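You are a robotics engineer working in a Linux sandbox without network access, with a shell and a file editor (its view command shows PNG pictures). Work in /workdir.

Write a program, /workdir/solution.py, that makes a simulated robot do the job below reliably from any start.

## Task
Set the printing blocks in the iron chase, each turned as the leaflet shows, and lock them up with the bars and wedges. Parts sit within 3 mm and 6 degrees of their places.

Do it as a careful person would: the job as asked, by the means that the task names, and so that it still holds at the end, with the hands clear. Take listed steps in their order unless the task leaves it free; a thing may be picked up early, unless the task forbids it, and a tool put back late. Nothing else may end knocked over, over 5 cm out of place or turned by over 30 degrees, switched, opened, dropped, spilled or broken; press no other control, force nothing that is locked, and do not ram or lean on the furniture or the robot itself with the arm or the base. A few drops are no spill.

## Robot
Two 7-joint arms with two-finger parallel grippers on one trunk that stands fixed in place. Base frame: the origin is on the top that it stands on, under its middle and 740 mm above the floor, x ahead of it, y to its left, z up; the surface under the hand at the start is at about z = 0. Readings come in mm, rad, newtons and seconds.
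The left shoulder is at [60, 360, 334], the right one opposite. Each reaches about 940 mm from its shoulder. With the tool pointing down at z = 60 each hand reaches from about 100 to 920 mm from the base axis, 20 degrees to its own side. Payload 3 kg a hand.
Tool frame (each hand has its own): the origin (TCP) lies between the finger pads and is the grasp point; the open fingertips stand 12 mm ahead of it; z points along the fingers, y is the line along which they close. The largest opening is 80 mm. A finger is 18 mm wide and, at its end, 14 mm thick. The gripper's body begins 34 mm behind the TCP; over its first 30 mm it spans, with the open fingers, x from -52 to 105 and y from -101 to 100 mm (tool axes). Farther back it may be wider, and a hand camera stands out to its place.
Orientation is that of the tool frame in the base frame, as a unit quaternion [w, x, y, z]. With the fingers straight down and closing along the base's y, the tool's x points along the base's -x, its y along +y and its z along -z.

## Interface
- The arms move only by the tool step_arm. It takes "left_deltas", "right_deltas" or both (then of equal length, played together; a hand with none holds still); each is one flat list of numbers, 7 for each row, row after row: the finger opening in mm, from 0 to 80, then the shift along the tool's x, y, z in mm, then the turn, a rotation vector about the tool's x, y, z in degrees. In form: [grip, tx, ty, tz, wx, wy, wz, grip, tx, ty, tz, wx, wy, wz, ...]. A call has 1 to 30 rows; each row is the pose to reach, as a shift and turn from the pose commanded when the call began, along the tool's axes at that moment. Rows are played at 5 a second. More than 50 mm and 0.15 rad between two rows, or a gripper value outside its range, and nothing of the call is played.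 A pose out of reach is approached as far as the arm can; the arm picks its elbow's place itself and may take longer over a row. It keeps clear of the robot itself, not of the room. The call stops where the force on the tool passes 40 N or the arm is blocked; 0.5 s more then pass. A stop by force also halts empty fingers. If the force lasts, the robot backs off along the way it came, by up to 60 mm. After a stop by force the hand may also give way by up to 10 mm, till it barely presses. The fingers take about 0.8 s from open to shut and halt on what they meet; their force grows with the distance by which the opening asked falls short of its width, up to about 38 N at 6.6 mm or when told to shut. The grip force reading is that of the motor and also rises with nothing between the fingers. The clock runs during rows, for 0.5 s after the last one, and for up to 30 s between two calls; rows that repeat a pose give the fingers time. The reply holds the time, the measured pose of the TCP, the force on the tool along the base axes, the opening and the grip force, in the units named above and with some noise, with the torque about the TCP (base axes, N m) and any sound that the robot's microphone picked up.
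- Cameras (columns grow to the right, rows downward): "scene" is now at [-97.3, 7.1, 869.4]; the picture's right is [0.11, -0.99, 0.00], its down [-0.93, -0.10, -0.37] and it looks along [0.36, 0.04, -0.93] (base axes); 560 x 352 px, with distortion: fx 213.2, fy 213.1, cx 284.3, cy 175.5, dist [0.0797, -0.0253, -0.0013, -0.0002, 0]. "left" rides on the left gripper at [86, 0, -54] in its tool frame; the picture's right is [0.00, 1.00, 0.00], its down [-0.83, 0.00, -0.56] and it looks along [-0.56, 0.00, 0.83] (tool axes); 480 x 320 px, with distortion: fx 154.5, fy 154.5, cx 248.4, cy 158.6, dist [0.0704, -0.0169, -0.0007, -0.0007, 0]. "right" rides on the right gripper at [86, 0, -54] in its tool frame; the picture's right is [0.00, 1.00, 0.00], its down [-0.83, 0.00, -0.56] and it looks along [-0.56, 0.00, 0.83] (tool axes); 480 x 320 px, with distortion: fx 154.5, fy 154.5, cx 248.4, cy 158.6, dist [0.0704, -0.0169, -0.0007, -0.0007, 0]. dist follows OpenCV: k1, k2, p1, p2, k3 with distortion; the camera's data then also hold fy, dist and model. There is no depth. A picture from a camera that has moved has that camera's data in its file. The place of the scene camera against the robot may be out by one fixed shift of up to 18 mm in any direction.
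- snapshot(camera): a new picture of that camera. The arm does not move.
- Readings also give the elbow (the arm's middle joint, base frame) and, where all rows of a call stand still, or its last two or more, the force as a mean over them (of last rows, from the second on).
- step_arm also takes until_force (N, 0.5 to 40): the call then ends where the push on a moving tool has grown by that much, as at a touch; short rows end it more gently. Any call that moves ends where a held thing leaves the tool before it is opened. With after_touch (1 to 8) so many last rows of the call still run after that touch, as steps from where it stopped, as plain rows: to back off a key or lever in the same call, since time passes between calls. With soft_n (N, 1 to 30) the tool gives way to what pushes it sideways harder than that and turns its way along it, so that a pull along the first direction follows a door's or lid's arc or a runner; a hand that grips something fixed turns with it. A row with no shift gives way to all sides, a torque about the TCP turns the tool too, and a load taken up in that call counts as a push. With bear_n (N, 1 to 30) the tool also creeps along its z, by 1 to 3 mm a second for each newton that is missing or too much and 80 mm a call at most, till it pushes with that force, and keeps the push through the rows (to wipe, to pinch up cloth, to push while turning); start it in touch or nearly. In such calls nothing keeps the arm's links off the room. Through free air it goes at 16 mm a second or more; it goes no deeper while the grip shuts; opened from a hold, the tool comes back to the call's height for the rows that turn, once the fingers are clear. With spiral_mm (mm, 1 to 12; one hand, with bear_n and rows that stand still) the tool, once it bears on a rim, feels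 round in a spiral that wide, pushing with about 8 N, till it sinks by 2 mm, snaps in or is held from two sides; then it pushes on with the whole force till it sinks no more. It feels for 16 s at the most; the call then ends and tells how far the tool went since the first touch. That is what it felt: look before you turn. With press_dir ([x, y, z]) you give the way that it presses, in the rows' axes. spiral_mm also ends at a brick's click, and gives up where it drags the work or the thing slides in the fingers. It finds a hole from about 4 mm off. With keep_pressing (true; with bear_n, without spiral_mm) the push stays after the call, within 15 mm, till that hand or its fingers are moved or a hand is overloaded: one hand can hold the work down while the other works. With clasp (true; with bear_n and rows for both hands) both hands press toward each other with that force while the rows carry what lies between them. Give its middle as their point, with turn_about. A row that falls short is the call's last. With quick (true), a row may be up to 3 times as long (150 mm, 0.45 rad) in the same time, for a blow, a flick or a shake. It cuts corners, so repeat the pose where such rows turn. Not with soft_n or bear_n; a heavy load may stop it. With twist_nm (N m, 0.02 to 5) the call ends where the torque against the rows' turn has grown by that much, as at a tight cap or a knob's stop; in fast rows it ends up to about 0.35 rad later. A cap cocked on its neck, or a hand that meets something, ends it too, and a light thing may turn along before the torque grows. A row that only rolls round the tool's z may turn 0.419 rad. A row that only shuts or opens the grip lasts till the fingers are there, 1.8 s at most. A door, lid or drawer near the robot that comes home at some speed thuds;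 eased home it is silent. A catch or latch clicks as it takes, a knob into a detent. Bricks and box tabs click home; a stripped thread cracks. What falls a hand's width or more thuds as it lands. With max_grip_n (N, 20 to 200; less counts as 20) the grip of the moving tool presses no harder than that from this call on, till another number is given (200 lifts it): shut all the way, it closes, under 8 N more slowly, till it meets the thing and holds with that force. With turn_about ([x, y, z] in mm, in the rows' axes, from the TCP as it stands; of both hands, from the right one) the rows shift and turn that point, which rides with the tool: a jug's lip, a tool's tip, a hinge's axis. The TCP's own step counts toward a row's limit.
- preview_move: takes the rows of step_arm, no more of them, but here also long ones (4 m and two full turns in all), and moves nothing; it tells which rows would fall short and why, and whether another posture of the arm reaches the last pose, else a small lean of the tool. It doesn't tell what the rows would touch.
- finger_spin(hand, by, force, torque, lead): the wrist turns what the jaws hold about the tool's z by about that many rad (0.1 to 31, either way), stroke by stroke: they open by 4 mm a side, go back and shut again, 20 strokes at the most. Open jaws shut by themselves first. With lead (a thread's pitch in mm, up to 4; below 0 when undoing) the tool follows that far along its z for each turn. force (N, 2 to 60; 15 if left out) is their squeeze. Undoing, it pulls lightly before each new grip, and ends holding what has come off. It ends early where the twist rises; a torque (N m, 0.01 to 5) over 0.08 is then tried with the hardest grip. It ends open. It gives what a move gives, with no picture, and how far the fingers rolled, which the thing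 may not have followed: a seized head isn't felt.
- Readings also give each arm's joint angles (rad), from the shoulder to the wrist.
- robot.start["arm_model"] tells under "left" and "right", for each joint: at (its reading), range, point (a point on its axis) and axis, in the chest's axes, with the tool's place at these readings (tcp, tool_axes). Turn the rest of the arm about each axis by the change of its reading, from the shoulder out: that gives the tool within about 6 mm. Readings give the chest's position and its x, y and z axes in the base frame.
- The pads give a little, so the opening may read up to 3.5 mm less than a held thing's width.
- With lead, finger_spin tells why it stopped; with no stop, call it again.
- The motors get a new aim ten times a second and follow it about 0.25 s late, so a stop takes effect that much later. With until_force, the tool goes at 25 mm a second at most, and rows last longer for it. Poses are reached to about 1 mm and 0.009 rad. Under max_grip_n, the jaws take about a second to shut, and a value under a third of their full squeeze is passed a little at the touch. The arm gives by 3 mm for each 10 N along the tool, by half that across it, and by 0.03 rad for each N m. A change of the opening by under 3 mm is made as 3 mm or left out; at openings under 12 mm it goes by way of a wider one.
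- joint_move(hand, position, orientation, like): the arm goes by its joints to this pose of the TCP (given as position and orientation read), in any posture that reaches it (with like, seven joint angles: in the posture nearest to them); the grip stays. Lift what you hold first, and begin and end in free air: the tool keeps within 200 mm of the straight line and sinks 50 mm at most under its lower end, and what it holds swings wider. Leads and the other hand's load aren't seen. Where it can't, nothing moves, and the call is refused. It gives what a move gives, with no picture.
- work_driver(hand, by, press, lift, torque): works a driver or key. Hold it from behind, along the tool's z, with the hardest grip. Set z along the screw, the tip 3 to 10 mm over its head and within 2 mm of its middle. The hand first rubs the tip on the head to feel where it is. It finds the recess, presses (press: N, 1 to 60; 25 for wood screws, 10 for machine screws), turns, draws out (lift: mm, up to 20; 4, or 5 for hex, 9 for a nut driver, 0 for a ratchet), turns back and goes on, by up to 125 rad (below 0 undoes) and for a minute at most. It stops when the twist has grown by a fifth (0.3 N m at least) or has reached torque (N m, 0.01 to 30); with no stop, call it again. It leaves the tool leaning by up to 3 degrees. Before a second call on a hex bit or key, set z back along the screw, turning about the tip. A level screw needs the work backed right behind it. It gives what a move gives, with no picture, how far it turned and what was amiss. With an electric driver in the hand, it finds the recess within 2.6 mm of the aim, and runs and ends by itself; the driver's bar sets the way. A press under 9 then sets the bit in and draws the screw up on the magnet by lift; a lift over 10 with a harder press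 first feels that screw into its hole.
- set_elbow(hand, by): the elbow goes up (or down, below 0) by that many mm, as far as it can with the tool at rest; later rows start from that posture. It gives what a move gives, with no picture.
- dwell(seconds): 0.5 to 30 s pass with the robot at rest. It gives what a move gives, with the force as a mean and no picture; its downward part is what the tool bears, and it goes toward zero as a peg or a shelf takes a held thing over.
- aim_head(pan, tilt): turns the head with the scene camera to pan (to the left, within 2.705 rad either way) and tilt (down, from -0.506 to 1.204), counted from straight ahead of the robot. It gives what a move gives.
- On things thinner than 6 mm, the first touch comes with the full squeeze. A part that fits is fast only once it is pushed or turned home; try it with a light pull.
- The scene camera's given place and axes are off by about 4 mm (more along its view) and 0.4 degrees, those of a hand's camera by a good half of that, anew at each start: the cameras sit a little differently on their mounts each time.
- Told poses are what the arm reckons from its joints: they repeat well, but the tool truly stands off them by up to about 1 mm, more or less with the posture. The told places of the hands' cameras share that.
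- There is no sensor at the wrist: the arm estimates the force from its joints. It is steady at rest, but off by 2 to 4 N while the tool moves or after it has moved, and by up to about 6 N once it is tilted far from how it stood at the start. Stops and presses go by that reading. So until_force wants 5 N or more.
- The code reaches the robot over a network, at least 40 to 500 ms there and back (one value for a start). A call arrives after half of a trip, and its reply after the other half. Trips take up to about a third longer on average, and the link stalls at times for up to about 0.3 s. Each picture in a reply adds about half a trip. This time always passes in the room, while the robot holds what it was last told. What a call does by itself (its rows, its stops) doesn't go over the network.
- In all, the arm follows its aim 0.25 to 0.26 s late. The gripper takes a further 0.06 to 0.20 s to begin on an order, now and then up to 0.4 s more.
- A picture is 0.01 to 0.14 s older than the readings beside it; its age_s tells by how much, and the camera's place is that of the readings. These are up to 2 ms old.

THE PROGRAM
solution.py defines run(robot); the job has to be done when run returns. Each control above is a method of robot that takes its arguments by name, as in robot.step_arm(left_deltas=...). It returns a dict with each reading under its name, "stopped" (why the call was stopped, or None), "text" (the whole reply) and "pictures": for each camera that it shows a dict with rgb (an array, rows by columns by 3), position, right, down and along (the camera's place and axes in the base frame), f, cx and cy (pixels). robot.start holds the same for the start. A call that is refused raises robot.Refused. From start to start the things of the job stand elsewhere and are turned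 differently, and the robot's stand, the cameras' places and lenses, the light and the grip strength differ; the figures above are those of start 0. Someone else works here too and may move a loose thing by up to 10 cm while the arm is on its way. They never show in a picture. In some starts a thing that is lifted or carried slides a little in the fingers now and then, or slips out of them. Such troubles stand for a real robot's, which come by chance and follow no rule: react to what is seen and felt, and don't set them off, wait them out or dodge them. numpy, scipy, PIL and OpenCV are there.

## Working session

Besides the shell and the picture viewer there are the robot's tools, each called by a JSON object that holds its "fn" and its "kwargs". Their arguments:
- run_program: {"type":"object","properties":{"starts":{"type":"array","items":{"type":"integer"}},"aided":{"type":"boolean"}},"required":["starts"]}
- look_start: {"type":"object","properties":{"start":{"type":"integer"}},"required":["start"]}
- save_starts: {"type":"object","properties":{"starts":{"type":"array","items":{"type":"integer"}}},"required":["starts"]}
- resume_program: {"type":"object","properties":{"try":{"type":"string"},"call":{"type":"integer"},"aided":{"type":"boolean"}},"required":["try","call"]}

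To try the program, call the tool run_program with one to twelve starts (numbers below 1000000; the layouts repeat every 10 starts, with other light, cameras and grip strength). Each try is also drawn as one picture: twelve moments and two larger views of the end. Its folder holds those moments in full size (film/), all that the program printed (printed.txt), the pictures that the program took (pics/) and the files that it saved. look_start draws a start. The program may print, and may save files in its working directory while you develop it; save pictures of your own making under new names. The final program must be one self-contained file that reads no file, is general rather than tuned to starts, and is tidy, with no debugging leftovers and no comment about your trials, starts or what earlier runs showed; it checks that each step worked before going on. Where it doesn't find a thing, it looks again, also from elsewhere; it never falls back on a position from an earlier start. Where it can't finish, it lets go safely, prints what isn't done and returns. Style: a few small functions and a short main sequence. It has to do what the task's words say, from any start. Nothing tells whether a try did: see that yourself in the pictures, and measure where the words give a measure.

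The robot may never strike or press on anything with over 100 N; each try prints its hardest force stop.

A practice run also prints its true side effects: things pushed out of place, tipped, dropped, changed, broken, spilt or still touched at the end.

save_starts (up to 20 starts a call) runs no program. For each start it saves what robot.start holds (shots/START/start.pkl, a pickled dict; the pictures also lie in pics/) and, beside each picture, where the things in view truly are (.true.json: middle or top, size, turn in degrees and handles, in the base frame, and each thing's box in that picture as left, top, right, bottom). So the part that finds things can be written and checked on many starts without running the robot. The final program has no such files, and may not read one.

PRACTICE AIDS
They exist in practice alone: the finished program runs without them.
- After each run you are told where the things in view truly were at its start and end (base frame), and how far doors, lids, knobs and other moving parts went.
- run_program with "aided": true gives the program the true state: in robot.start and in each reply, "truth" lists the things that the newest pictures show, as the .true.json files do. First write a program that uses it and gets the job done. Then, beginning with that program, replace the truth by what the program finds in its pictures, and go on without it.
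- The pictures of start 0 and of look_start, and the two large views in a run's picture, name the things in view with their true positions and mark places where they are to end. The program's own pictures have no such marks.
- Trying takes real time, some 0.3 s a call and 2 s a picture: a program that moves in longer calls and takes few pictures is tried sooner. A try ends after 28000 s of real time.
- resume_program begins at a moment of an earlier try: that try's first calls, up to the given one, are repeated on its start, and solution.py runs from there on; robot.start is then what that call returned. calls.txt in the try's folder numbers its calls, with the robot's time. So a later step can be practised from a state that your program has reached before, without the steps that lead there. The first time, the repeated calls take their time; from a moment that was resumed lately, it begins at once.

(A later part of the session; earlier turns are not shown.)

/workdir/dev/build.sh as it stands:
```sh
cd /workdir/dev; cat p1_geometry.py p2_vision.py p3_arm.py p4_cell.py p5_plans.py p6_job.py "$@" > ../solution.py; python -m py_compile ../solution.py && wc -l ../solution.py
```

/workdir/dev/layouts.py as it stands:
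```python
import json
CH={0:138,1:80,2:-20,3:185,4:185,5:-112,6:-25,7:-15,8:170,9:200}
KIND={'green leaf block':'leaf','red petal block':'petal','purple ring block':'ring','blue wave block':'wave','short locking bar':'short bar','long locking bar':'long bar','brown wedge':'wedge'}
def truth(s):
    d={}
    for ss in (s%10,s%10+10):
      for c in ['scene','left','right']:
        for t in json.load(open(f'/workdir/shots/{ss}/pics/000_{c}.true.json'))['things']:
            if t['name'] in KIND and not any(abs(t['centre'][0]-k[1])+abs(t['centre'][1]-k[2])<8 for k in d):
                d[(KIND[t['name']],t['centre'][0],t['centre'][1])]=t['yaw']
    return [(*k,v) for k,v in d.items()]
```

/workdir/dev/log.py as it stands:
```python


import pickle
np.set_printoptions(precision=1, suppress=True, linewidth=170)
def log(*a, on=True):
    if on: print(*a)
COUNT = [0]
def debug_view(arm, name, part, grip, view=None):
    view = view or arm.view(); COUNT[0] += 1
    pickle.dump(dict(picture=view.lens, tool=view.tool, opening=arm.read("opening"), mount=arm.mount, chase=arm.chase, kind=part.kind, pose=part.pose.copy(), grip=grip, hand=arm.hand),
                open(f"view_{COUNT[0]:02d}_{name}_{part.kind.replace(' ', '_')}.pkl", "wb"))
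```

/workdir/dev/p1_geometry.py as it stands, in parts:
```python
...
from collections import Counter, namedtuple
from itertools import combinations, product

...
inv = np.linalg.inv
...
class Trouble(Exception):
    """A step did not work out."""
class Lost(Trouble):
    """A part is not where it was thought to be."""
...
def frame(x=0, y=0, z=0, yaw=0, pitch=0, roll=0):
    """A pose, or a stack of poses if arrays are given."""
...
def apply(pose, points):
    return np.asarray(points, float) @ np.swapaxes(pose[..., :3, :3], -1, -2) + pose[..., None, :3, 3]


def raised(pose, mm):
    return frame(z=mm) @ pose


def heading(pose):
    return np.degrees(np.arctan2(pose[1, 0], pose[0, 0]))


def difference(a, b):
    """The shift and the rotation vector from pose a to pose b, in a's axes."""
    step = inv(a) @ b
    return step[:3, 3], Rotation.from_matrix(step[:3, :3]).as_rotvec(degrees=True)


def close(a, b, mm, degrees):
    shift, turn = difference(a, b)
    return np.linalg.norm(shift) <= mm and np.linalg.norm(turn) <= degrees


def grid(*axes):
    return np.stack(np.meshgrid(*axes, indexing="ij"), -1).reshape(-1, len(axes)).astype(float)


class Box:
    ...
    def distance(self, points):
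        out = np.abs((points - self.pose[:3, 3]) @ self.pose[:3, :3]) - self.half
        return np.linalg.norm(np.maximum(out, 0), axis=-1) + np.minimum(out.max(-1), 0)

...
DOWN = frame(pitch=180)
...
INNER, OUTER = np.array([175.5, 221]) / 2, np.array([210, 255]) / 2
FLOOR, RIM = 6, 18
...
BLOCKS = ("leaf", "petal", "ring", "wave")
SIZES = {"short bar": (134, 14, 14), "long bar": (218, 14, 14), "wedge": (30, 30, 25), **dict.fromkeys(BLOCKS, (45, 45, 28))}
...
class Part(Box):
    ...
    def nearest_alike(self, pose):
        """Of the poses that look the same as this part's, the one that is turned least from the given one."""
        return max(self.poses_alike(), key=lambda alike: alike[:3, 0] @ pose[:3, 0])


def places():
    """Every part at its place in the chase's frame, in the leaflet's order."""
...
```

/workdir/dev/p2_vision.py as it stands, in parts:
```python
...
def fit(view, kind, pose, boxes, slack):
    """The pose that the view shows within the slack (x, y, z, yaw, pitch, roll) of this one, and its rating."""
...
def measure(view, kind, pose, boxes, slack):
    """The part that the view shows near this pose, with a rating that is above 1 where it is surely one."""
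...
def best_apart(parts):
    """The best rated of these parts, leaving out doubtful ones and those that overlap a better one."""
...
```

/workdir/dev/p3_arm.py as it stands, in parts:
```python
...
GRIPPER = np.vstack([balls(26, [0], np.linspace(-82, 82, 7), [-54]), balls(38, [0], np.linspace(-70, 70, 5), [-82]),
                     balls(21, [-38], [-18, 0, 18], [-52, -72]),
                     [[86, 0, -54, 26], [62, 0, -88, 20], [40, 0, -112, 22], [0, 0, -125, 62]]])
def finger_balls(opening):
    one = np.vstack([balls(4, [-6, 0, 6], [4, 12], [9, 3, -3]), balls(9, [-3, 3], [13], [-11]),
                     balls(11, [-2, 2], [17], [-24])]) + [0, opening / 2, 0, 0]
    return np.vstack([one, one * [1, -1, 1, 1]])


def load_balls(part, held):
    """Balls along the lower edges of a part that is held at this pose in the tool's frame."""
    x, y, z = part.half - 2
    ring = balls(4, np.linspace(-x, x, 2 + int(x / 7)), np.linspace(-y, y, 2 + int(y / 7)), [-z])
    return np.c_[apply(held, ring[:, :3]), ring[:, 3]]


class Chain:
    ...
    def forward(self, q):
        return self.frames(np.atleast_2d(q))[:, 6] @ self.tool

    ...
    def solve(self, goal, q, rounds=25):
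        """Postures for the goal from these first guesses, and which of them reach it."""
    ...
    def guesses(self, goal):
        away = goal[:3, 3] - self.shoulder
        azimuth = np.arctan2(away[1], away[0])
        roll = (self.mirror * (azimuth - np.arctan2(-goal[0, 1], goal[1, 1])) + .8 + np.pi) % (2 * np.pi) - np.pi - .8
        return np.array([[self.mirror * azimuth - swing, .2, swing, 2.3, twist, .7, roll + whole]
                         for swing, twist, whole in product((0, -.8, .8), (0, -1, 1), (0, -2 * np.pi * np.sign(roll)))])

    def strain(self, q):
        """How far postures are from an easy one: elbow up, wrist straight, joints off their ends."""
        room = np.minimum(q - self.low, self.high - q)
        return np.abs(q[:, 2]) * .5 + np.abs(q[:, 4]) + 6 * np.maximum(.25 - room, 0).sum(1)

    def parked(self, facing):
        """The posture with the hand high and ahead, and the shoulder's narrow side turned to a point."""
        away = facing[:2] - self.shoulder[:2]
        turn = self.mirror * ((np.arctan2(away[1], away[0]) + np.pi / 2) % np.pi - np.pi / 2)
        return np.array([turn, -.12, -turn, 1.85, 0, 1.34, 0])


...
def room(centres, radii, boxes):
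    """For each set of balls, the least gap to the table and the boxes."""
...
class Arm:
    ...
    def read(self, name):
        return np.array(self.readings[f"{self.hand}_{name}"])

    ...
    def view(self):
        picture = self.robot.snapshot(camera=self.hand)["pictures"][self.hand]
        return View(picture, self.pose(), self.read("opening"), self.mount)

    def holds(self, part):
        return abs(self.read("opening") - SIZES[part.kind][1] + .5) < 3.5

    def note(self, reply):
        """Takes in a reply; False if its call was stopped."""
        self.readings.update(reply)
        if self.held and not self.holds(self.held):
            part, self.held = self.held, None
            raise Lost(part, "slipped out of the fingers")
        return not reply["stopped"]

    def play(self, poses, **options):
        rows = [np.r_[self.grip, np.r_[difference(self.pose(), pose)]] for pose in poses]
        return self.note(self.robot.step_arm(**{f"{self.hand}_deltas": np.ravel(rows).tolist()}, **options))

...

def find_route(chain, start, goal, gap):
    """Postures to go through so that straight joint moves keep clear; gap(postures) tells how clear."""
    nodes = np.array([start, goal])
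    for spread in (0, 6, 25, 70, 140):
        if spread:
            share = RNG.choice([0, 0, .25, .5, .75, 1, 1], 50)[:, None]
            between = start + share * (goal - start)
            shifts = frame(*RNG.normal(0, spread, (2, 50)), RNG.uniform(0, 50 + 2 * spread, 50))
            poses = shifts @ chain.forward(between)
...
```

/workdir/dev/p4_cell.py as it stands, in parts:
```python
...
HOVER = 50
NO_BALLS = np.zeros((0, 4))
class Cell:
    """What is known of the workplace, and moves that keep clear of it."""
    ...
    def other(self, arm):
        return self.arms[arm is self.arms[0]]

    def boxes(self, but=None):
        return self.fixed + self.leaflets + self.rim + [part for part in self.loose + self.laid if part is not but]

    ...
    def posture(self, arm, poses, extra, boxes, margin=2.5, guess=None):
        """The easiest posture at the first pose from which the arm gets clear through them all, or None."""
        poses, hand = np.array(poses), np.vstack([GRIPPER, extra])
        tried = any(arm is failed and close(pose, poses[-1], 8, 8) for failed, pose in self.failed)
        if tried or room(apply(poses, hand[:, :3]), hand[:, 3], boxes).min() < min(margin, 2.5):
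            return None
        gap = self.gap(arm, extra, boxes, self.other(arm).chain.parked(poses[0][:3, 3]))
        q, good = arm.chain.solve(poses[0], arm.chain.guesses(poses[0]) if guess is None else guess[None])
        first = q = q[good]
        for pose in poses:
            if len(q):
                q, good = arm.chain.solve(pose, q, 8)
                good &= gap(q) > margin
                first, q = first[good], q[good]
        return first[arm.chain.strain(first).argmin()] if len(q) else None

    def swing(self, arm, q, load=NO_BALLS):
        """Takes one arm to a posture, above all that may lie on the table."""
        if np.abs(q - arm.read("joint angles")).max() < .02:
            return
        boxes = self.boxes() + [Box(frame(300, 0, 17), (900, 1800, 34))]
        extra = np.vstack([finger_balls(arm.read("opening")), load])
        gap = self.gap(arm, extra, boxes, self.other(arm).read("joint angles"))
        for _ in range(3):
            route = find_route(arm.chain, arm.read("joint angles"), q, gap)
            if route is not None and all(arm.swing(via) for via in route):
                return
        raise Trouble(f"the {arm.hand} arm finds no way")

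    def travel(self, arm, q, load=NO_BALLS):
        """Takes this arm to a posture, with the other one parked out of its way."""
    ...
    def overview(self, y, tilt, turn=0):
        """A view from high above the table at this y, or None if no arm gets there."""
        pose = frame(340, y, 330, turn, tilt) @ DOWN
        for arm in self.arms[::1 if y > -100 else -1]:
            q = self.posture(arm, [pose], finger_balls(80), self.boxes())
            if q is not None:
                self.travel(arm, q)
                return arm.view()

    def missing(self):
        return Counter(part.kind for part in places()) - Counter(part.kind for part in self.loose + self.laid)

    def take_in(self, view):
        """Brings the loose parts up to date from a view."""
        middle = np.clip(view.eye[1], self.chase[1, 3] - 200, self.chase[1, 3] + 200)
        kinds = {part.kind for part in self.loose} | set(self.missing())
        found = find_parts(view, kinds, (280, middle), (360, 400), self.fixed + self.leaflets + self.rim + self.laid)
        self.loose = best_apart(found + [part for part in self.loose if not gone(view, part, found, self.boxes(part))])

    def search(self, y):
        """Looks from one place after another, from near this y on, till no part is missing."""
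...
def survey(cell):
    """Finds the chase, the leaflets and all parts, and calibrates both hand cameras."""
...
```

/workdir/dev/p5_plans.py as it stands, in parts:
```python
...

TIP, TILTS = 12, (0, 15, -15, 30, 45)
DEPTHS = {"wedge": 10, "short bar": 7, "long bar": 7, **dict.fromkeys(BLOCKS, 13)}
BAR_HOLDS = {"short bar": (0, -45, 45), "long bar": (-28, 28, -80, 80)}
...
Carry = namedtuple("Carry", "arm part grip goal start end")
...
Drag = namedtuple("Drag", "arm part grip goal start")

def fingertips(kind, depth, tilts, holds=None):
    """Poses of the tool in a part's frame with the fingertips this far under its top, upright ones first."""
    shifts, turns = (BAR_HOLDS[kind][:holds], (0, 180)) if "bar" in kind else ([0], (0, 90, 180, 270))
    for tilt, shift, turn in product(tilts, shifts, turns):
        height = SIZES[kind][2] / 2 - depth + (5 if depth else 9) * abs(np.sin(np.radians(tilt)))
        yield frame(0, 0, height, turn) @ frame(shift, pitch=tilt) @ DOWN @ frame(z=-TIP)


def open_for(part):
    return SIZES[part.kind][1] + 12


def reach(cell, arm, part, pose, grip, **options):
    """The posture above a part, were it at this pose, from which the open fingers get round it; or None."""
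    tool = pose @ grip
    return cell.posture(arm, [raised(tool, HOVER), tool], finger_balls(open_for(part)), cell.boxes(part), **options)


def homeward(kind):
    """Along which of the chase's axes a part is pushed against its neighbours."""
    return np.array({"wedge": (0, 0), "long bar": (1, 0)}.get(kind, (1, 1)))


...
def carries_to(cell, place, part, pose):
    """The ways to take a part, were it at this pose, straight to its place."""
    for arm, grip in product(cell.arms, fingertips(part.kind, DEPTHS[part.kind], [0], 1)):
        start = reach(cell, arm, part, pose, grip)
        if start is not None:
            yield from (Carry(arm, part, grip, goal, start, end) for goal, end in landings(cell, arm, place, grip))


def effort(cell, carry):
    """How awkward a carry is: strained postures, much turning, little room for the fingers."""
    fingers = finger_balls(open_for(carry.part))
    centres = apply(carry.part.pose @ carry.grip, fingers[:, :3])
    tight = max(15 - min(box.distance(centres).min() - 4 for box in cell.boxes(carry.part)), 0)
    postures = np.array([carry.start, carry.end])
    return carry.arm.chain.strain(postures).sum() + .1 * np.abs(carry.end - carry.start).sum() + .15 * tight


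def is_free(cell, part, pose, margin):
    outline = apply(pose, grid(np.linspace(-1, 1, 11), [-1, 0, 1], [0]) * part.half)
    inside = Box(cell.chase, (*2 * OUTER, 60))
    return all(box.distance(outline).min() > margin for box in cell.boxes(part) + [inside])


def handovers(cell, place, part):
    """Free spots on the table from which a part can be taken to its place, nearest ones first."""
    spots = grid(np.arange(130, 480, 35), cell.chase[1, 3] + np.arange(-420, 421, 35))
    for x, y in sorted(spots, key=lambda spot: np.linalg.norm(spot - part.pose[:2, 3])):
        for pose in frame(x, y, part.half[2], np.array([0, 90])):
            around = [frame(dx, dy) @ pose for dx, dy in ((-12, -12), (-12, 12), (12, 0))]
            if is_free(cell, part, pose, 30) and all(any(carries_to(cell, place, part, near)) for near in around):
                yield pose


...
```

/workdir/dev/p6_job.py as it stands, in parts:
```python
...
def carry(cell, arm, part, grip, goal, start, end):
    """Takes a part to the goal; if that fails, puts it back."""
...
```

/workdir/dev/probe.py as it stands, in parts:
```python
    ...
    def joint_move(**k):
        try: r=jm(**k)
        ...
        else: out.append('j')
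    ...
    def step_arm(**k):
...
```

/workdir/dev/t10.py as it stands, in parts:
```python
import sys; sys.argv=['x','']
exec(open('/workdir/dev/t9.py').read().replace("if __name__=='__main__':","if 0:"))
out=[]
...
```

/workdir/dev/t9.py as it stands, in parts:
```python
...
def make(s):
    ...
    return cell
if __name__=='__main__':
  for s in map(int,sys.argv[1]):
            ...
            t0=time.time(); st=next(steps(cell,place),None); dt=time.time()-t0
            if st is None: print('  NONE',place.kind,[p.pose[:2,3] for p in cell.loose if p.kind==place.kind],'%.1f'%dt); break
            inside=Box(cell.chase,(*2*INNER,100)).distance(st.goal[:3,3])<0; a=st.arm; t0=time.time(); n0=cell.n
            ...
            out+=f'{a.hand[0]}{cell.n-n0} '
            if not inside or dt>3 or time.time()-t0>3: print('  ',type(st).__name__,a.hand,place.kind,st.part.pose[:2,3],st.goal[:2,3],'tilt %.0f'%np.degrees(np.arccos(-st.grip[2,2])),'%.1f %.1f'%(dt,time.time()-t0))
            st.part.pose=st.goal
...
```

```bash
cd /workdir/dev && python - <<'E'
s=open('p3_arm.py').read()
i,j=s.index('    def play(self'),s.index('def find_route')
s=s[:i]+'''    def rows(self, poses):
        rows = [np.r_[self.grip, np.r_[difference(self.pose(), pose)]] for pose in poses]
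        return {f"{self.hand}_deltas": np.ravel(rows).tolist()}

    def play(self, poses, **options):
        return self.note(self.robot.step_arm(**self.rows(poses), **options))

    def move(self, *goals, speed=80, **options):
        """Moves in straight lines through the goals; False if it is stopped or falls short."""
        poses, last = [], self.pose()
        for goal in goals:
            shift, turn = difference(last, goal)
            count = int(max(np.linalg.norm(shift) * 5 / speed, np.linalg.norm(turn) / 7)) + 1
            for share in np.arange(1, count + 1) / count:
                step = frame(*shift * share)
                step[:3, :3] = Rotation.from_rotvec(turn * share, degrees=True).as_matrix()
                poses.append(last @ step)
            last = goal
        parts = np.array_split(poses, (len(poses) + 29) // 30)
        return all(self.play(some, **options) for some in parts) and close(self.pose(), last, 6, 3)

    def set_grip(self, opening):
        if opening != self.grip:
            self.grip = opening
            self.play([self.pose()] * 2)

    def swing(self, q):
        """Goes by the joints to this posture. Close to the robot's body that is refused: there it goes in steps."""
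        start = self.read("joint angles")
        for share in (1, .8, .5):
            like = start + share * (q - start)
            goal = self.chain.forward(like)[0]
            turn = Rotation.from_matrix(goal[:3, :3]).as_quat(scalar_first=True)
            with suppress(self.robot.Refused):
                self.note(self.robot.joint_move(hand=self.hand, position=goal[:3, 3].tolist(),
                                                orientation=turn.tolist(), like=like.tolist()))
                arrived = close(self.pose(), goal, 6, 3)
                if share == 1 or not arrived:
                    return arrived
                break
        poses = self.chain.forward(np.linspace(self.read("joint angles"), q, 8)[1:])
        with suppress(self.robot.Refused):
            return "fall short" not in self.robot.preview_move(**self.rows(poses))["text"] and self.move(*poses)
        return False


'''+s[j:]
open('p3_arm.py','w').write(s)
s=open('p1_geometry.py').read()
s=s.replace("from itertools import","from contextlib import suppress\nfrom itertools import")
open('p1_geometry.py','w').write(s)

s=open('p4_cell.py').read()
s=s.replace('''close(pose, poses[-1], 8, 8) for failed, pose in self.failed)''','''close(above, poses[0], 8, 8) for failed, above in self.failed)''')
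s=s.replace('''    def swing(self, arm, q, load=NO_BALLS):''','''    def awkwardness(self, arm, q):
        """How strained a posture is, and how close it comes to the robot's body."""
        rest = self.other(arm).chain.parked(arm.chain.forward(q)[0, :3, 3])
        gap = self.gap(arm, NO_BALLS, self.fixed, rest)(q[None])[0]
        return arm.chain.strain(q[None])[0] + max(30 - gap, 0) / 8

    def swing(self, arm, q, load=NO_BALLS):''')
s=s.replace('''        for _ in range(3):
            route''','''        for _ in range(2):
            route''')
s=s.replace('''        raise Trouble(f"the {arm.hand} arm finds no way")''','''        self.failed.append((arm, arm.chain.forward(q)[0]))
        raise Trouble(f"the {arm.hand} arm finds no way")''')
s=s.replace('''            if q is not None:
                self.travel(arm, q)
                return arm.view()
''','''            if q is not None:
                with suppress(Trouble):
                    self.travel(arm, q)
                    return arm.view()
''')
s=s.replace('''    def missing(self):''','''    def in_chase(self, pose, margin=0):
        return Box(self.chase, (*2 * INNER, 200)).distance(pose[:3, 3]) < margin

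    def missing(self):''')
s=s.replace('''        self.loose = best_apart(found +''','''        for part in found:
            if self.in_chase(part.pose):
                part.pose = fit(view, part.kind, raised(part.pose, FLOOR), self.boxes(), (5, 5, 0, 3, 0, 0))[0]
        self.loose = best_apart(found +''')
open('p4_cell.py','w').write(s)

s=open('p5_plans.py').read()
s=s.replace("TIP, TILTS = 12, (0, 15, -15, 30, 45)","TIP, TILTS = 12, (0, 15, -15, 30, 45, -30)")
i,j=s.index('def fingertips'),s.index('def open_for')
s=s[:i]+'''def grips(kind, tilts, holds=None):
    """Poses of the tool, in a part's frame, that hold it by its upper part."""
    shifts, turns = (BAR_HOLDS[kind][:holds], (0, 180)) if "bar" in kind else ([0], (0, 90, 180, 270))
    for tilt, shift, turn in product(tilts, shifts, turns):
        height = SIZES[kind][2] / 2 - DEPTHS[kind] + 5 * abs(np.sin(np.radians(tilt)))
        yield frame(0, 0, height, turn) @ frame(shift, pitch=tilt) @ DOWN @ frame(z=-TIP)


def touch(kind, x=0, y=0, turn=0, tilt=0):
    """The pose of the tool, in a part's frame, with the shut fingertips (or their low edge) on its top."""
    return frame(x, y, SIZES[kind][2] / 2, turn, tilt) @ DOWN @ frame(7 * np.sign(tilt), 0, -TIP)


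'''+s[j:]
s=s.replace("fingertips(part.kind, DEPTHS[part.kind], ","grips(part.kind, ")
s=s.replace('''    postures = np.array([carry.start, carry.end])
    return carry.arm.chain.strain(postures).sum() + .1 * np.abs(carry.end - carry.start).sum() + .15 * tight
''','''    awkward = cell.awkwardness(carry.arm, carry.start) + cell.awkwardness(carry.arm, carry.end)
    return awkward + .1 * np.abs(carry.end - carry.start).sum() + .15 * tight
''')
i=s.index('def handovers')
s=s[:i]+'''def pick_ups(cell, part, pose):
    """The arms, grips and postures above it with which a part at this pose can be picked up."""
    for grip, arm in product(grips(part.kind, TILTS), cell.arms):
        start = reach(cell, arm, part, pose, grip)
        if start is not None:
            yield arm, grip, start


def handovers(cell, place, part):
    """Free spots on the table from which a part can be taken to its place, nearest ones first."""
    spots = grid(np.arange(130, 480, 35), cell.chase[1, 3] + np.arange(-420, 421, 35))
    for x, y in sorted(spots, key=lambda spot: np.linalg.norm(spot - part.pose[:2, 3])):
        for pose in frame(x, y, part.half[2], np.array([0, 90])):
            around = [frame(dx, dy) @ pose for dx, dy in ((-20, -20), (-20, 20), (15, 0))]
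            if is_free(cell, part, pose, 25) and all(any(carries_to(cell, place, part, near)) for near in around):
                yield pose


def ferries(cell, place, part):
    """The ways to take a part to a spot from which it can be taken to its place."""
    options = sorted(pick_ups(cell, part, part.pose), key=lambda way: cell.awkwardness(way[0], way[2]) + 3 * way[1][2, 2])
    spots = list(islice(handovers(cell, place, part), 40)) if options else []
    for (arm, grip, start), spot, turn in product(options, spots, (0, 90, 180, 270)):
        goal = spot @ frame(yaw=turn)
        end = None if "bar" in part.kind and turn % 180 else reach(cell, arm, part, goal, grip, margin=5)
        if end is not None and cell.awkwardness(arm, end) < 3:
            yield Carry(arm, part, grip, goal, start, end)


def drags(cell, part):
    """The ways to draw a part that can't be gripped to where it can."""
    outline = apply(part.pose, grid([-1, 0, 1], [-1, 1], [0]) * part.half)
    margin = min(min(box.distance(outline).min() for box in cell.boxes(part)) - 1, 5)
    touches = [touch(part.kind, x, 0, turn, tilt) for x in np.array([0, .5, -.5]) * (part.half[0] - part.half[1])
               for tilt in TILTS for turn in range(0, 360, 30)]
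    for mm, angle in product((40, 70, 110), np.radians(np.arange(0, 360, 30))):
        way = np.linspace(part.pose, frame(mm * np.cos(angle), mm * np.sin(angle)) @ part.pose, 7)
        if not all(is_free(cell, part, pose, margin) for pose in way[1:]) or not is_free(cell, part, way[-1], 15):
            continue
        if any(cell.awkwardness(arm, start) < 2.5 for arm, _, start in pick_ups(cell, part, way[-1])):
            for grip, arm in product(touches, cell.arms):
                tools = [raised(part.pose @ grip, HOVER), *way[::3] @ grip]
                start = cell.posture(arm, tools, finger_balls(0), cell.boxes(part))
                if start is not None:
                    yield Drag(arm, part, grip, way[-1], start)


def steps(cell, place):
    """The ways to get a loose part to this place or at least nearer to it, best ones first."""
    strays = [part for part in cell.loose if cell.in_chase(part.pose, 25)]
    parts = strays or [part for part in cell.loose if part.kind == place.kind]
    direct = [way for part in parts if part.kind == place.kind for way in carries_to(cell, place, part, part.pose)]
    yield from sorted(direct, key=lambda carry: effort(cell, carry))
    for part in parts:
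        yield from ferries(cell, next(own for own in [place] + places() if own.kind == part.kind), part)
    for part in parts:
        yield from drags(cell, part)
'''
open('p5_plans.py','w').write(s)
s=open('p1_geometry.py').read()
s=s.replace("combinations, product","combinations, islice, product")
open('p1_geometry.py','w').write(s)
E
sed -i "s/'tilt %.0f'%np.degrees(np.arccos(-st.grip\[2,2\]))/'tilt %.0f awk %.1f'%(np.degrees(np.arccos(-st.grip[2,2])),cell.awkwardness(a,st.start))/; s/if not inside or dt>3/if isinstance(st,Drag) or cell.awkwardness(a,st.start)>2.5 or dt>15/; s/if st is None: print/if st is None and place.kind=='wedge' and cell.missing(): break\n            if st is None: print/" t9.py
export OMP_NUM_THREADS=1 OPENBLAS_NUM_THREADS=1; (timeout 570 python t9.py 01234 > /tmp/a.txt 2>&1 &  timeout 570 python t9.py 56789 > /tmp/b.txt 2>&1; wait); cat /tmp/a.txt /tmp/b.txt | head -70 | cut -c1-160
```

```text
layout 0 18 {}
   Carry left ring [ 203. -173.] [ 375.  -211.2] tilt 0 awk 0.0 15.5 0.0
   Carry right petal [ 24. 199.] [321.3 118.3] tilt 0 awk 3.6 0.0 0.1
   l3 r3 l3 l5 l4 l3 r4 r2 r5 l3 r3 r2 r2 r2 l3 l2 l2 r3 r2 r2 l3 l3  45s
layout 1 16 {'wedge': 1}
   Carry right petal [270.  369.4] [308.6  81.4] tilt 0 awk 3.0 0.1 0.0
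   Carry left wedge [111. -61.] [270.  -85.6] tilt 30 awk 0.3 18.0 0.2
   r2 r2 l3 l5 l4 r3 l3 l3 r3 l3 r3 r2 l3 l3 l2 r3 l4 l4 r3 l3  39s
layout 2 16 {'wedge': 1}
   Carry right petal [240. 334.] [353.1 -17.5] tilt 0 awk 3.0 0.2 0.0
   Carry left petal [  77. -178.] [320.7  15.1] tilt 0 awk 3.6 0.1 0.0
   Carry right wave [270.  375.6] [263.  -62.3] tilt 0 awk 3.6 0.1 0.0
   l2 l2 r3 l4 r3 l3 l2 r3 l3 l2 l3 r4 r4 l3 r3 l4 l2 r3 r2 l3  27s
layout 3 17 {}
   Carry right leaf [132. 245.] [353. 272.] tilt 0 awk 2.7 0.1 0.0
   Carry left wave [ 262. -141.] [305.  -90.1] tilt 0 awk 0.0 16.7 0.0
   Drag left long bar [442. 228.] [462.  262.6] tilt 0 awk 0.0 0.2 0.0
   Carry left wedge [ 121. -131.] [326.2  90.3] tilt 0 awk 2.6 0.0 0.0
   r4 r2 l4 r3 l3 r3 l3 r3 l3 r3 r4 r3 l3 r3 l3 r3 l3 r3 l4 r3 l2 r6 r3 r3 r2 l3  84s
layout 4 16 {'wedge': 1}
   Carry left ring [ 150. -101.] [200.  -20.6] tilt 15 awk 0.2 18.7 0.0
   Drag right petal [180. 360.] [214.6 380. ] tilt 15 awk 4.5 0.3 0.3
   r2 r2 r5 l3 l3 r3 l3 r3 r4 l4 r3 l3 l3 r3 r3 l3 r3 r4 r3 r2 l4 r3 r2 r2  80s
layout 5 16 {'wedge': 1}
   Carry left wave [  70. -142.] [ 275.3 -129.8] tilt 0 awk 4.3 0.1 0.1
   Carry left wave [ 270.  -354.2] [ 275.5 -174.8] tilt 0 awk 3.0 0.1 0.0
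   r3 r4 r2 r2 l3 l2 l4 l3 l3 r3 r2 l4 r3 l3 l2 l3 r3 l3  24s
layout 6 16 {'wedge': 1}
   Carry left petal [  38. -185.] [319.9  13.2] tilt 0 awk 3.8 0.0 0.1
   Carry right petal [192. 389.] [200.  268.8] tilt 30 awk 2.6 5.7 0.1
   Carry left ring [ 210. -343.] [319.5 -76.8] tilt 0 awk 4.1 0.1 0.5
   Carry right wave [273. 356.] [262.3 -19. ] tilt 0 awk 2.9 0.1 0.0
   r3 l3 r3 l3 r3 l4 r4 r4 l6 l3 r3 r3 r3 r3 r2 l4 r3 l3  15s
layout 7 16 {'wedge': 1}
   Carry left petal [ 239. -361.] [364.7 -31.8] tilt 0 awk 4.2 0.1 0.0
   Drag left petal [134.  21.] [154.   55.6] tilt 30 awk 3.3 0.2 0.0
   Carry right wave [216. 329.] [262.2 -18.8] tilt 0 awk 3.1 0.2 0.1
   Carry left wave [ 270. -361.] [274.5 -76.4] tilt 0 awk 3.6 0.1 0.0
   Drag left short bar [497.  31.] [462.4  11. ] tilt 0 awk 0.0 0.4 0.0
   Carry right long bar [270. 409.] [232.8 -10.7] tilt 0 awk 3.0 0.0 0.2
   r2 l4 l4 l2 r3 l5 r3 l2 r3 l3 r3 l3 r4 r2 l3 l1 l4 l2 l2 r5 r2 r4 r2  28s
layout 8 17 {'wedge': 1}
   Carry left ring [164. -74.] [200.  -20.9] tilt 0 awk 0.0 27.8 0.0
   Carry left wedge [ 63. -98.] [200.  -20.9] tilt 30 awk 0.4 16.4 0.1
   l2 r3 l3 r3 l3 r3 r2 l3 l4 l3 r3 r2 r2 r2 l3 r4 r3 r2 r2 l4 r3  78s
layout 9 17 {}
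   Carry right wave [227. 371.] [274.7 170.4] tilt 0 awk 4.9 0.1 1.2
  NONE wave [array([ 64., 490.])] 13.3
   Drag right wedge [167. 244.] [132.4 264. ] tilt 15 awk 0.2 0.3 0.0
   Carry right wedge [132.4 264. ] [130.  190.9] tilt 15 awk 2.6 7.1 0.0
   r2 r2 l3 l2 r3 r2 l4 l3 l2 r3 r2 r7 r2 l4 r4 r2 r2 r1 r2 r2  40s
```

```bash
cd /workdir/dev && python - <<'E'
s=open('p5_plans.py').read()
i,j=s.index('def ferries'),s.index('def drags')
s=s[:i]+'''def ferries(cell, place, part):
    """The ways to take a part to a spot from which it can be taken to its place."""
    options = list(pick_ups(cell, part, part.pose))
    options.sort(key=lambda way: cell.awkwardness(way[0], way[2]) + 3 * way[1][2, 2])
    turns = (0, 180) if "bar" in part.kind else (0, 90, 180, 270)
    for some in filter(None, (options[:2], options[2:])):
        for spot in handovers(cell, place, part):
            for (arm, grip, start), turn in product(some, turns):
                goal = spot @ frame(yaw=turn)
                end = reach(cell, arm, part, goal, grip, margin=5)
                if end is not None and cell.awkwardness(arm, end) < 3:
                    yield Carry(arm, part, grip, goal, start, end)


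'''+s[j:]
s=s.replace("for dx, dy in ((-20, -20), (-20, 20), (15, 0))]","for dx, dy in ((-25, -25), (-25, 25), (15, 0))]")
open('p5_plans.py','w').write(s)
s=open('p1_geometry.py').read()
s=s.replace("combinations, islice, product","combinations, product")
open('p1_geometry.py','w').write(s)
E
cat > t11.py <<'E'
import sys; sys.argv=['x','']
exec(open('/workdir/dev/t9.py').read().replace("if __name__=='__main__':","if 0:"))
cell=make(9); p=[p for p in cell.loose if abs(p.pose[1,3]-490)<3][0]; print(heading(p.pose),[(o.kind,o.pose[:2,3]) for o in cell.loose if o.distance(p.pose[:3,3])<150])
cell.loose=[o for o in cell.loose if o is p or o.kind not in BLOCKS]
a=cell.arms[0]; rest=cell.arms[1].chain.parked(p.pose[:3,3]); B=cell.boxes(p)
for tilt in (30,38,45,52,60,-30):
  for az in range(0,360,15):
    tool=frame(*p.pose[:2,3],0)@touch('wave',0,0,az,tilt)@np.eye(4); tool[2,3]+=14
    hand=np.vstack([GRIPPER,finger_balls(0)]); r=room(apply(tool[None],hand[:,:3]),hand[:,3],B)[0]
    if r<0: continue
    out=[]
    for t in (tool,raised(tool,50),raised(tool,25)):
        q,good=a.chain.solve(t,a.chain.guesses(t)); out.append(cell.gap(a,finger_balls(0),B,rest)(q[good]).max() if good.any() else np.nan)
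    if np.isfinite(out).any(): print(tilt,az,'%.1f'%r,np.array(out),end='; ')
E
python t11.py | head -20 | cut -c1-2500
```

```text
-25.0 [('petal', array([182., 458.])), ('wave', array([ 64., 490.]))]
45 60 23.0 [14.3  nan  nan]; 45 75 21.6 [21.6  nan  nan]; 45 90 21.1 [21.1  nan 22.9]; 45 105 21.7 [21.7  nan  nan]; 45 120 23.8 [23.8  nan  nan]; 52 30 19.8 [ 19.8   nan -12. ]; 52 45 22.0 [22. nan 47.]; 52 60 22.0 [22. 72. 47.]; 52 75 22.0 [22. 72. 47.]; 52 90 22.0 [22. 72. 47.]; 52 105 22.0 [22. 72. 47.]; 52 120 22.0 [22.  31.1 29.3]; 52 135 4.7 [4.8 nan 4.7]; 60 30 12.2 [12.2 37.4 32.9]; 60 45 12.2 [12.2 60.4 37.2]; 60 60 12.2 [12.2 62.2 37.2]; 60 75 12.2 [12.2 62.2 37.2]; 60 90 12.2 [12.2 62.2 37.2]; 60 105 12.2 [12.2 62.2 37.2]; 60 120 12.2 [12.2 62.2 37.2]; 60 135 9.0 [9.  9.7 9. ]; 
```

```bash
cd /workdir/dev && sed -i 's/TIP, TILTS = 12, (0, 15, -15, 30, 45, -30)/TIP, TILTS = 12, (0, 15, -15, 30, 45, -30, 53)/' p5_plans.py && cat > p6_job.py <<'E'


# ---------------------------------------------------------------- handling

def look_at(cell, arm, part, mm=8):
    """Brings the poses of a part under the hand and of its loose neighbours up to date."""
    view = arm.view()
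    if part.kind not in BLOCKS: debug_view(arm, 'look', part, None, view)
    nearby = [other for other in cell.loose if other is not part and other.distance(arm.pose()[:3, 3]) < 130]
    for one in [part] + nearby:
        seen = measure(view, one.kind, one.pose, cell.boxes(one), (mm, mm, 0, 4 if "bar" in one.kind else 12, 0, 0))
        log("  look", one.kind, np.r_[difference(one.pose, seen.pose)][[0, 1, 5]], "rating %.2f" % seen.rating, on=one is part)
        if seen.rating > 1:
            one.pose = seen.pose
        elif one is part:
            raise Lost(part, "is not where it was")


def lower(cell, arm, pose, short=2):
    """Goes straight down to a pose; if something is in the way, goes up again and remembers it."""
    above = raised(pose, arm.pose()[2, 3] - pose[2, 3])
    arm.move(above)
    arm.move(pose, until_force=10)
    log("  lower", np.r_[difference(pose, arm.pose())], str(arm.readings["stopped"])[:16])
    if not close(arm.pose(), pose, 2 + short, 3):
        arm.move(above)
        cell.failed.append((arm, raised(pose, HOVER)))
        raise Trouble("something is in the way")


def pick_up(cell, arm, part, grip, start):
    arm.set_grip(open_for(part))
    cell.travel(arm, start)
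    look_at(cell, arm, part)
    if reach(cell, arm, part, part.pose, grip, margin=0, guess=arm.read("joint angles")) is None:
        cell.failed.append((arm, arm.pose()))
        raise Trouble(f"there is no room to grip the {part.kind} this way")
    lower(cell, arm, part.pose @ grip)
    arm.set_grip(0)
    log("  grip", arm.read("opening"), arm.read("grasp_force"))
    if not arm.holds(part):
        let_go(arm, part)
        raise Lost(part, "did not come between the fingers")
    arm.held = part
    arm.move(raised(arm.pose(), HOVER))


def let_go(arm, part):
    arm.held = None
    arm.set_grip(max(SIZES[part.kind][1], arm.read("opening")) + 5)
    arm.move(raised(arm.pose(), HOVER))


def set_down(cell, arm, grip, goal, end):
    part = arm.held
    cell.travel(arm, end, load_balls(part, inv(grip)))
    if part.kind not in BLOCKS: debug_view(arm, 'held', part, grip)
    lower(cell, arm, goal @ grip, 7)
    let_go(arm, part)
    part.pose = goal.copy()


def put_back(cell, arm, grip, start):
    """Sets the held part down where it came from, or else gently where it is."""
    part = arm.held
    try:
        set_down(cell, arm, grip, part.pose, start)
    finally:
        if arm.held:
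            arm.move(raised(arm.pose(), TIP - arm.pose()[2, 3]), until_force=8)
            part.pose = arm.pose() @ inv(grip)
            let_go(arm, part)


def carry(cell, arm, part, grip, goal, start, end):
    """Takes a part to the goal; if that fails, puts it back."""
    pick_up(cell, arm, part, grip, start)
    try:
        set_down(cell, arm, grip, goal, end)
    finally:
        if arm.held:
            put_back(cell, arm, grip, start)


def bear_on(arm, tool, mm):
    """Sets the shut fingertips on a part and aims so many mm deeper; returns how high its top stands over this pose."""
    arm.move(raised(tool, arm.pose()[2, 3] - tool[2, 3]))
    arm.move(raised(tool, 3), until_force=10)
    arm.move(raised(arm.pose(), -3 - mm), speed=10, until_force=26)
    log("  bear", np.r_[difference(tool, arm.pose())], str(arm.readings["stopped"])[:16], arm.read("contact_force"))
    return arm.pose()[2, 3] - tool[2, 3]


def draw(arm, part, grip, poses):
    """Bears on a part and takes it along through these poses."""
    proud = bear_on(arm, part.pose @ grip, 2.7)
    arm.move(*[raised(pose @ grip, proud) for pose in poses], speed=25, until_force=20)
    log("  draw", np.r_[difference(poses[-1] @ grip, arm.pose())], str(arm.readings["stopped"])[:16], arm.read("contact_force"))
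    moved = arm.pose() @ inv(grip)
    part.pose = frame(*moved[:2, 3], part.pose[2, 3], heading(moved))
    arm.move(raised(arm.pose(), HOVER + 3))
    return proud


def drag(cell, arm, part, grip, goal, start):
    arm.set_grip(0)
    cell.travel(arm, start)
    shift = goal @ inv(part.pose)
    look_at(cell, arm, part)
    draw(arm, part, grip, [shift @ part.pose])
    look_at(cell, arm, part, 20)


def go_above(cell, part, place):
    """Takes the nearest hand that can slide a part to its place above it; returns the arm and its touch."""
    toward = cell.chase[:2, :2] @ homeward(part.kind)
    aside = -10 * np.sign(toward @ part.pose[:2, 1]) * ("bar" in part.kind)
    ways = product(cell.arms, [touch(part.kind, 0, aside, turn) for turn in range(0, 360, 180 if aside else 90)])
    for arm, grip in sorted(ways, key=lambda way: np.linalg.norm(np.r_[difference(way[0].pose(), part.pose @ way[1])])):
        tools = [raised(part.pose @ grip, HOVER), part.pose @ grip, goal_for(arm, part, place) @ grip]
        q = cell.posture(arm, tools, NO_BALLS, cell.boxes(part), margin=0)
        if q is not None:
            arm.set_grip(0)
            cell.travel(arm, q)
            return arm, grip
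    raise Trouble(f"no hand gets above the {part.kind}")


def goal_for(arm, part, place):
    return Part(place.kind, arm.chase @ place.pose).nearest_alike(part.pose)


def slide_home(cell, part, place):
    """Slides a part that lies beside its place till it is seen to sit there."""
    part.pose[2, 3] = place.pose[2, 3]
    arm, grip = go_above(cell, part, place)
    goal, toward = goal_for(arm, part, place), arm.chase[:2, :2] @ homeward(part.kind)
    look_at(cell, arm, part)
    for tolerance in (1.5, 2, 2.5, 3):
        log("  off", np.r_[difference(goal, part.pose)][[0, 1, 5]])
        shakes = [part.pose @ frame(x) for x in (4, -4, 0)] if part.kind == "long bar" else []
        proud = draw(arm, part, grip, shakes + [frame(*toward * mm) @ goal for mm in (-1, 2.2)])
        look_at(cell, arm, part)
        if proud < 2 and close(part.pose, goal, tolerance, 2.5):
            log("  home", np.r_[difference(goal, part.pose)][[0, 1, 5]])
            return
    raise Trouble(f"the {part.kind} does not go home")


def press_home(cell, part, place):
    """Presses a wedge down till it stands on the chase's floor."""
    arm, grip = go_above(cell, part, place)
    with suppress(Lost):
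        look_at(cell, arm, part, 4)
    goal = goal_for(arm, part, place)
    for _ in range(3):
        proud = bear_on(arm, goal @ grip, 8)
        arm.move(raised(goal @ grip, HOVER + 8))
        if abs(proud) < 1.5:
            with suppress(Lost):
                look_at(cell, arm, part, 4)
            log("  home", np.r_[difference(goal, part.pose)][[0, 1, 5]])
            return
    raise Trouble("the wedge does not go down")


# ---------------------------------------------------------------- the job's sequence

def fill(cell, place):
    """Gets a part of the right kind to sit at this place."""
    for _ in range(25):
        try:
            cell.search(cell.chase[1, 3])
            for part in cell.loose:
                if part.kind == place.kind and close(part.pose, goal_for(cell, part, place), 35, 15):
                    (press_home if part.kind == "wedge" else slide_home)(cell, part, place)
                    cell.loose.remove(part)
                    cell.laid.append(part)
                    return
            step = next(steps(cell, place), None)
            if step is None:
                cell.failed.clear()
                raise Trouble(f"no {place.kind} can be reached")
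            log(type(step).__name__, step.arm.hand, step.part.kind, step.part.pose[:2, 3], "->", step.goal[:3, 3], "tilt %.0f" % np.degrees(np.arccos(-step.grip[2, 2])), "t", cell.readings["time"])
            (carry if isinstance(step, Carry) else drag)(cell, *step)
        except Trouble as trouble:
            print(f"Trying again: {trouble}.")
            if isinstance(trouble, Lost):
                cell.loose.remove(trouble.part)
    raise Trouble(f"a {place.kind} could not be set")


def run(robot):
    cell = Cell(robot)
    try:
        survey(cell)
        for place in places():
            fill(cell, place)
    except Trouble as trouble:
        print(f"Not done: {trouble}.")
    for arm in cell.arms:
        with suppress(Trouble):
            cell.swing(arm, arm.chain.parked(cell.chase[:3, 3]))
E
sh build.sh log.py
cat > show.sh <<'E'
# brief log of a run: troubles and the non-block part
for d in "$@"; do echo "== $d"; grep -n -B${B:-3} "Trying\|Not done" /workdir/runs/$d/printed.txt | cut -c1-125 | tr -s ' ' | head -${N:-40}; done
E
```

```text
1191 ../solution.py
```

{"fn": "run_program", "kwargs": {"starts": [0,6]}}

```text
start 0: the program ran to its end; ended at 1498 s after 791 calls; force stops 6, the hardest at 44 N; side effects: none; picture: runs/014_start0/film.png
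truly, at the start (base frame, mm): green leaf block middle [407.0, 393.0, 14.0], turned -132.0 degrees; red petal block middle [497.0, -308.0, 14.0], turned -100.0 degrees; red petal block middle [24.0, 199.0, 14.0], turned -13.0 degrees; green leaf block middle [120.0, -73.0, 14.0], turned 20.0 degrees; purple ring block middle [203.0, -173.0, 14.0], turned 117.0 degrees; red petal block middle [103.0, 154.0, 14.0], turned 142.0 degrees; red petal block middle [251.0, -264.0, 14.0], turned -37.0 degrees; blue wave block middle [336.0, 561.0, 14.0], turned -88.0 degrees; blue wave block middle [453.0, -142.0, 14.0], turned 13.0 degrees; blue wave block middle [232.0, -57.0, 14.0], turned 17.0 degrees; blue wave block middle [218.0, 369.0, 14.0], turned -4.0 degrees; short locking bar middle [303.0, -157.0, 7.0], turned -133.0 degrees; long locking bar middle [355.0, 470.0, 7.0], turned 174.0 degrees; brown wedge middle [403.0, 298.0, 13.0], turned 17.0 degrees; brown wedge middle [457.0, 105.0, 13.0], turned 99.0 degrees; brown wedge middle [128.0, -259.0, 13.0], turned -157.0 degrees
truly, at the end (base frame, mm): green leaf block middle [371.0, 228.0, 20.0], turned -180.0 degrees; red petal block middle [371.0, 183.0, 20.0], turned -90.0 degrees; red petal block middle [325.0, 126.0, 20.0], turned 94.0 degrees; green leaf block middle [371.0, 82.0, 20.0], turned 1.0 degrees; purple ring block middle [326.0, 228.0, 20.0], turned -180.0 degrees; red petal block middle [326.0, 183.0, 20.0], turned 0.0 degrees; red petal block middle [371.0, 133.0, 20.0], turned -178.0 degrees; purple ring block middle [326.0, 66.0, 20.0], turned -89.0 degrees; blue wave block middle [276.0, 116.0, 27.0], turned -83.0 degrees; blue wave block middle [281.0, 228.0, 20.0], turned -90.0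 degrees; blue wave block middle [281.0, 183.0, 20.0], turned -90.0 degrees; blue wave block middle [281.0, 67.0, 20.0], turned -91.0 degrees; short locking bar middle [327.0, 37.0, 13.0], turned -180.0 degrees; long locking bar middle [245.0, 140.0, 13.0], turned -90.0 degrees; brown wedge middle [403.0, 298.0, 13.0], turned 17.0 degrees; brown wedge middle [457.0, 105.0, 13.0], turned 99.0 degrees
in row 9 [-1.8 -0.3  2.2]
  look long bar [9.9 5.1 0. ] rating 2.43
  off [-1.9 10.4  0.1]
  bear [-0.9 -0.4 -0.4  0.   0.   0.2] None [-3.3 -1.6  9.9]
  draw [-0.3  0.7 -0.2  0.1 -0.1 -0.4] None [-6.6 -1.8  8.4]
  look long bar [ 0.  0. -0.] rating 0.00
Trying again: a long bar is not where it was.
  look long bar [41.1 -1.9  0.4] rating 2.34
  off [42.4  7.9  1.8]
  bear [ 0.6  0.8 -0.2 -0.   0.  -0.1] None [-3.  -2.5  9.4]
  draw [ 1.2 -0.3 -0.3  0.1  0.1 -0.1] None [-2.7  2.9  6.9]
  look long bar [ 0. -0.  0.] rating 0.00
Trying again: a long bar is not where it was.
  look long bar [38.8 -3.   0.1] rating 2.40
  off [38.2  4.1  0.4]
  bear [ 0.5  0.5 -0.2 -0.2  0.2  0.1] None [-3.1 -0.8  7.2]
  draw [ 1.1 -1.8 -0.2 -0.2 -0.1 -0.4] None [-4.6  1.7  9.2]
  look long bar [ 0.  0. -0.] rating 0.00
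Trying again: a long bar is not where it was.
  look long bar [-5.4 -2.5 -0.1] rating 2.50
  off [-6.1  4.5  0. ]
  bear [-1.   0.  -0.3  0.1 -0.2  0.3] None [-1.7 -2.4  9.2]
  draw [-0.2  0.1 -0.3 -0.1 -0.1 -0.1] None [-4.2 -1.3  8.2]
  look long bar [0. 0. 0.] rating 0.00
Trying again: a long bar is not where it was.
  look long bar [19.5 -1.4 -0.3] rating 2.02
  off [20.4  3.6  0.2]
  bear [-0.6  0.7 -0.1 -0.1  0.2 -0.1] None [-2.9 -1.   8.3]
  draw [ 3.4 -4.  -0.4 -0.2 -0.1 -0.6] None [-11.    7.7   7.6]
  look long bar [35.   3.9 -0.7] rating 2.26
  off [38.4  5.9 -0.1]
  bear [-0.5  0.3 -0.4 -0.2  0.2 -0.1] None [-2.3 -2.1  9.8]
  draw [ 3.9 -0.5 -0.6 -0.   0.3  0.3] None [-3.9  9.4  5. ]
  look long bar [ 0.  0. -0.] rating 0.00
Trying again: a long bar is not where it was.
  look long bar [-39.   -2.2   0.2] rating 2.32
  off [-39.    7.1  -0.1]
  bear [-0.3 -0.6 -0.4  0.3  0.2 -0.2] None [-3.5 -0.6  6.9]
  draw [22.8  7.2 -0.3 -0.2  0.2  0.1] stopped in row 9 [-1.5 -0.2  3. ]
  look long bar [22.   2.9 -0.1] rating 0.00
Trying again: a long bar is not where it was.
  look long bar [-10.9  -2.4  -0. ] rating 2.53
  off [-10.5   7.9  -0.2]
  bear [-0.6 -0.5 -0.5  0.2 -0.   0.1] None [-2.9 -3.3 11.7]
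  draw [ 0.   0.9 -0.1  0.2 -0.1 -0.3] None [-5.1 -0.7  8.7]
  look long bar [0. 0. 0.] rating 0.00
Trying again: a long bar is not where it was.
  look long bar [42.4 -0.9 -0. ] rating 2.41
  off [41.5  6.   0.6]
  bear [ 0.8  0.1 -0.3 -0.2  0.3  0.1] None [-3.5 -2.3  4.6]
  draw [ 3.4 -2.5 -0.4  0.1  0.1 -0.7] None [-6.2  8.8  5.5]
  look long bar [ 0.  0. -0.] rating 0.00
Trying again: a long bar is not where it was.
Not done: a long bar could not be set.

start 6: the program ran to its end; ended at 1164 s after 635 calls; force stops 1, the hardest at 40 N; side effects: none; picture: runs/014_start6/film.png
truly, at the start (base frame, mm): green leaf block middle [448.0, 90.0, 14.0], turned -120.0 degrees; red petal block middle [165.0, -128.0, 14.0], turned -16.0 degrees; red petal block middle [104.0, 198.0, 14.0], turned -110.0 degrees; green leaf block middle [435.0, -6.0, 14.0], turned -2.0 degrees; purple ring block middle [210.0, -343.0, 14.0], turned -98.0 degrees; red petal block middle [192.0, 389.0, 14.0], turned 64.0 degrees; red petal block middle [38.0, -185.0, 14.0], turned -99.0 degrees; purple ring block middle [201.0, 264.0, 14.0], turned 148.0 degrees; blue wave block middle [151.0, 20.0, 14.0], turned 119.0 degrees; blue wave block middle [170.0, -248.0, 14.0], turned -55.0 degrees; blue wave block middle [366.0, -169.0, 14.0], turned 77.0 degrees; blue wave block middle [273.0, 356.0, 14.0], turned 155.0 degrees; short locking bar middle [448.0, -433.0, 7.0], turned -71.0 degrees; long locking bar middle [423.0, 278.0, 7.0], turned 60.0 degrees; brown wedge middle [402.0, -289.0, 13.0], turned -97.0 degrees; brown wedge middle [230.0, -164.0, 13.0], turned 159.0 degrees
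truly, at the end (base frame, mm): green leaf block middle [372.0, -57.0, 20.0], turned -180.0 degrees; red petal block middle [371.0, 33.0, 20.0], turned -90.0 degrees; red petal block middle [371.0, -12.0, 20.0], turned -180.0 degrees; green leaf block middle [371.0, 78.0, 20.0], turned 0.0 degrees; purple ring block middle [327.0, -57.0, 20.0], turned -90.0 degrees; red petal block middle [326.0, -12.0, 20.0], turned 90.0 degrees; red petal block middle [326.0, 33.0, 20.0], turned 0.0 degrees; purple ring block middle [326.0, 78.0, 20.0], turned 90.0 degrees; blue wave block middle [281.0, -12.0, 20.0], turned -90.0 degrees; blue wave block middle [282.0, -57.0, 20.0], turned -90.0 degrees; blue wave block middle [281.0, 33.0, 20.0], turned -90.0 degrees; blue wave block middle [281.0, 78.0, 20.0], turned -90.0 degrees; short locking bar middle [325.0, -87.0, 13.0], turned 0.0 degrees; long locking bar middle [232.0, -10.0, 13.0], turned 91.0 degrees; brown wedge middle [402.0, -289.0, 13.0], turned -97.0 degrees; brown wedge middle [230.0, -164.0, 13.0], turned 159.0 degrees
 [423.8 280.8] -> [232.8  -9.3  19.3] tilt 0 t 958.3
  look long bar [-2.   0.3 -0. ] rating 2.15
  lower [-0.4 -0.2 -0.5  0.   0.   0.3] None
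  grip 13.3 28.0
  lower [-0.4 -0.4  0.4 -0.2  0.2 -0.1] None
  look long bar [-33.3   1.    0.5] rating 0.00
Trying again: a long bar is not where it was.
  look long bar [-57.5  -1.7  -0.2] rating 0.00
Trying again: a long bar is not where it was.
  look long bar [-27.7  -1.7   0. ] rating 0.00
Trying again: a long bar is not where it was.
  look long bar [-28.3  -0.8  -0. ] rating 0.00
Trying again: a long bar is not where it was.
  look long bar [-58.5  -1.7   0.1] rating 0.00
Trying again: a long bar is not where it was.
  look long bar [-59.9  -1.4  -0.2] rating 0.00
Trying again: a long bar is not where it was.
  look long bar [-59.9  -2.2   0. ] rating 0.00
Trying again: a long bar is not where it was.
  look long bar [-28.3  -1.6  -0. ] rating 0.00
Trying again: a long bar is not where it was.
  look long bar [-58.4  -1.5  -0.3] rating 0.00
Trying again: a long bar is not where it was.
  look long bar [-28.5  -1.9   0.2] rating 0.00
Trying again: a long bar is not where it was.
  look long bar [-58.7  -1.8  -0.1] rating 0.00
Trying again: a long bar is not where it was.
  look long bar [-77.1  -1.9   0.1] rating 0.00
Trying again: a long bar is not where it was.
  look long bar [-42.1  -1.7  -0.1] rating 0.00
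Trying again: a long bar is not where it was.
  look long bar [-56.3  -1.4  -0.3] rating 0.00
Trying again: a long bar is not where it was.
  look long bar [-60.5  -1.6  -0.2] rating 0.00
Trying again: a long bar is not where it was.
  look long bar [-40.   -1.8  -0.1] rating 0.00
Trying again: a long bar is not where it was.
  look long bar [-77.1  -1.9   0.2] rating 0.00
Trying again: a long bar is not where it was.
  look long bar [-57.7  -1.7  -0.1] rating 0.00
Trying again: a long bar is not where it was.
  look long bar [-41.5  -1.7  -0.1] rating 0.00
Trying again: a long bar is not where it was.
  look long bar [-76.7  -2.   -0.1] rating 0.00
Trying again: a long bar is not where it was.
  look long bar [-59.6  -1.9  -0.2] rating 0.00
Trying again: a long bar is not where it was.
  look long bar [-58.9  -1.5  -0.3] rating 0.00
Trying again: a long bar is not where it was.
  look long bar [-31.8  -1.9   0.1] rating 0.00
Trying again: a long bar is not where it was.
  look long bar [-60.4  -1.9  -0.1] rating 0.00
Trying again: a long bar is not where it was.
Not done: a long bar could not be set.
```

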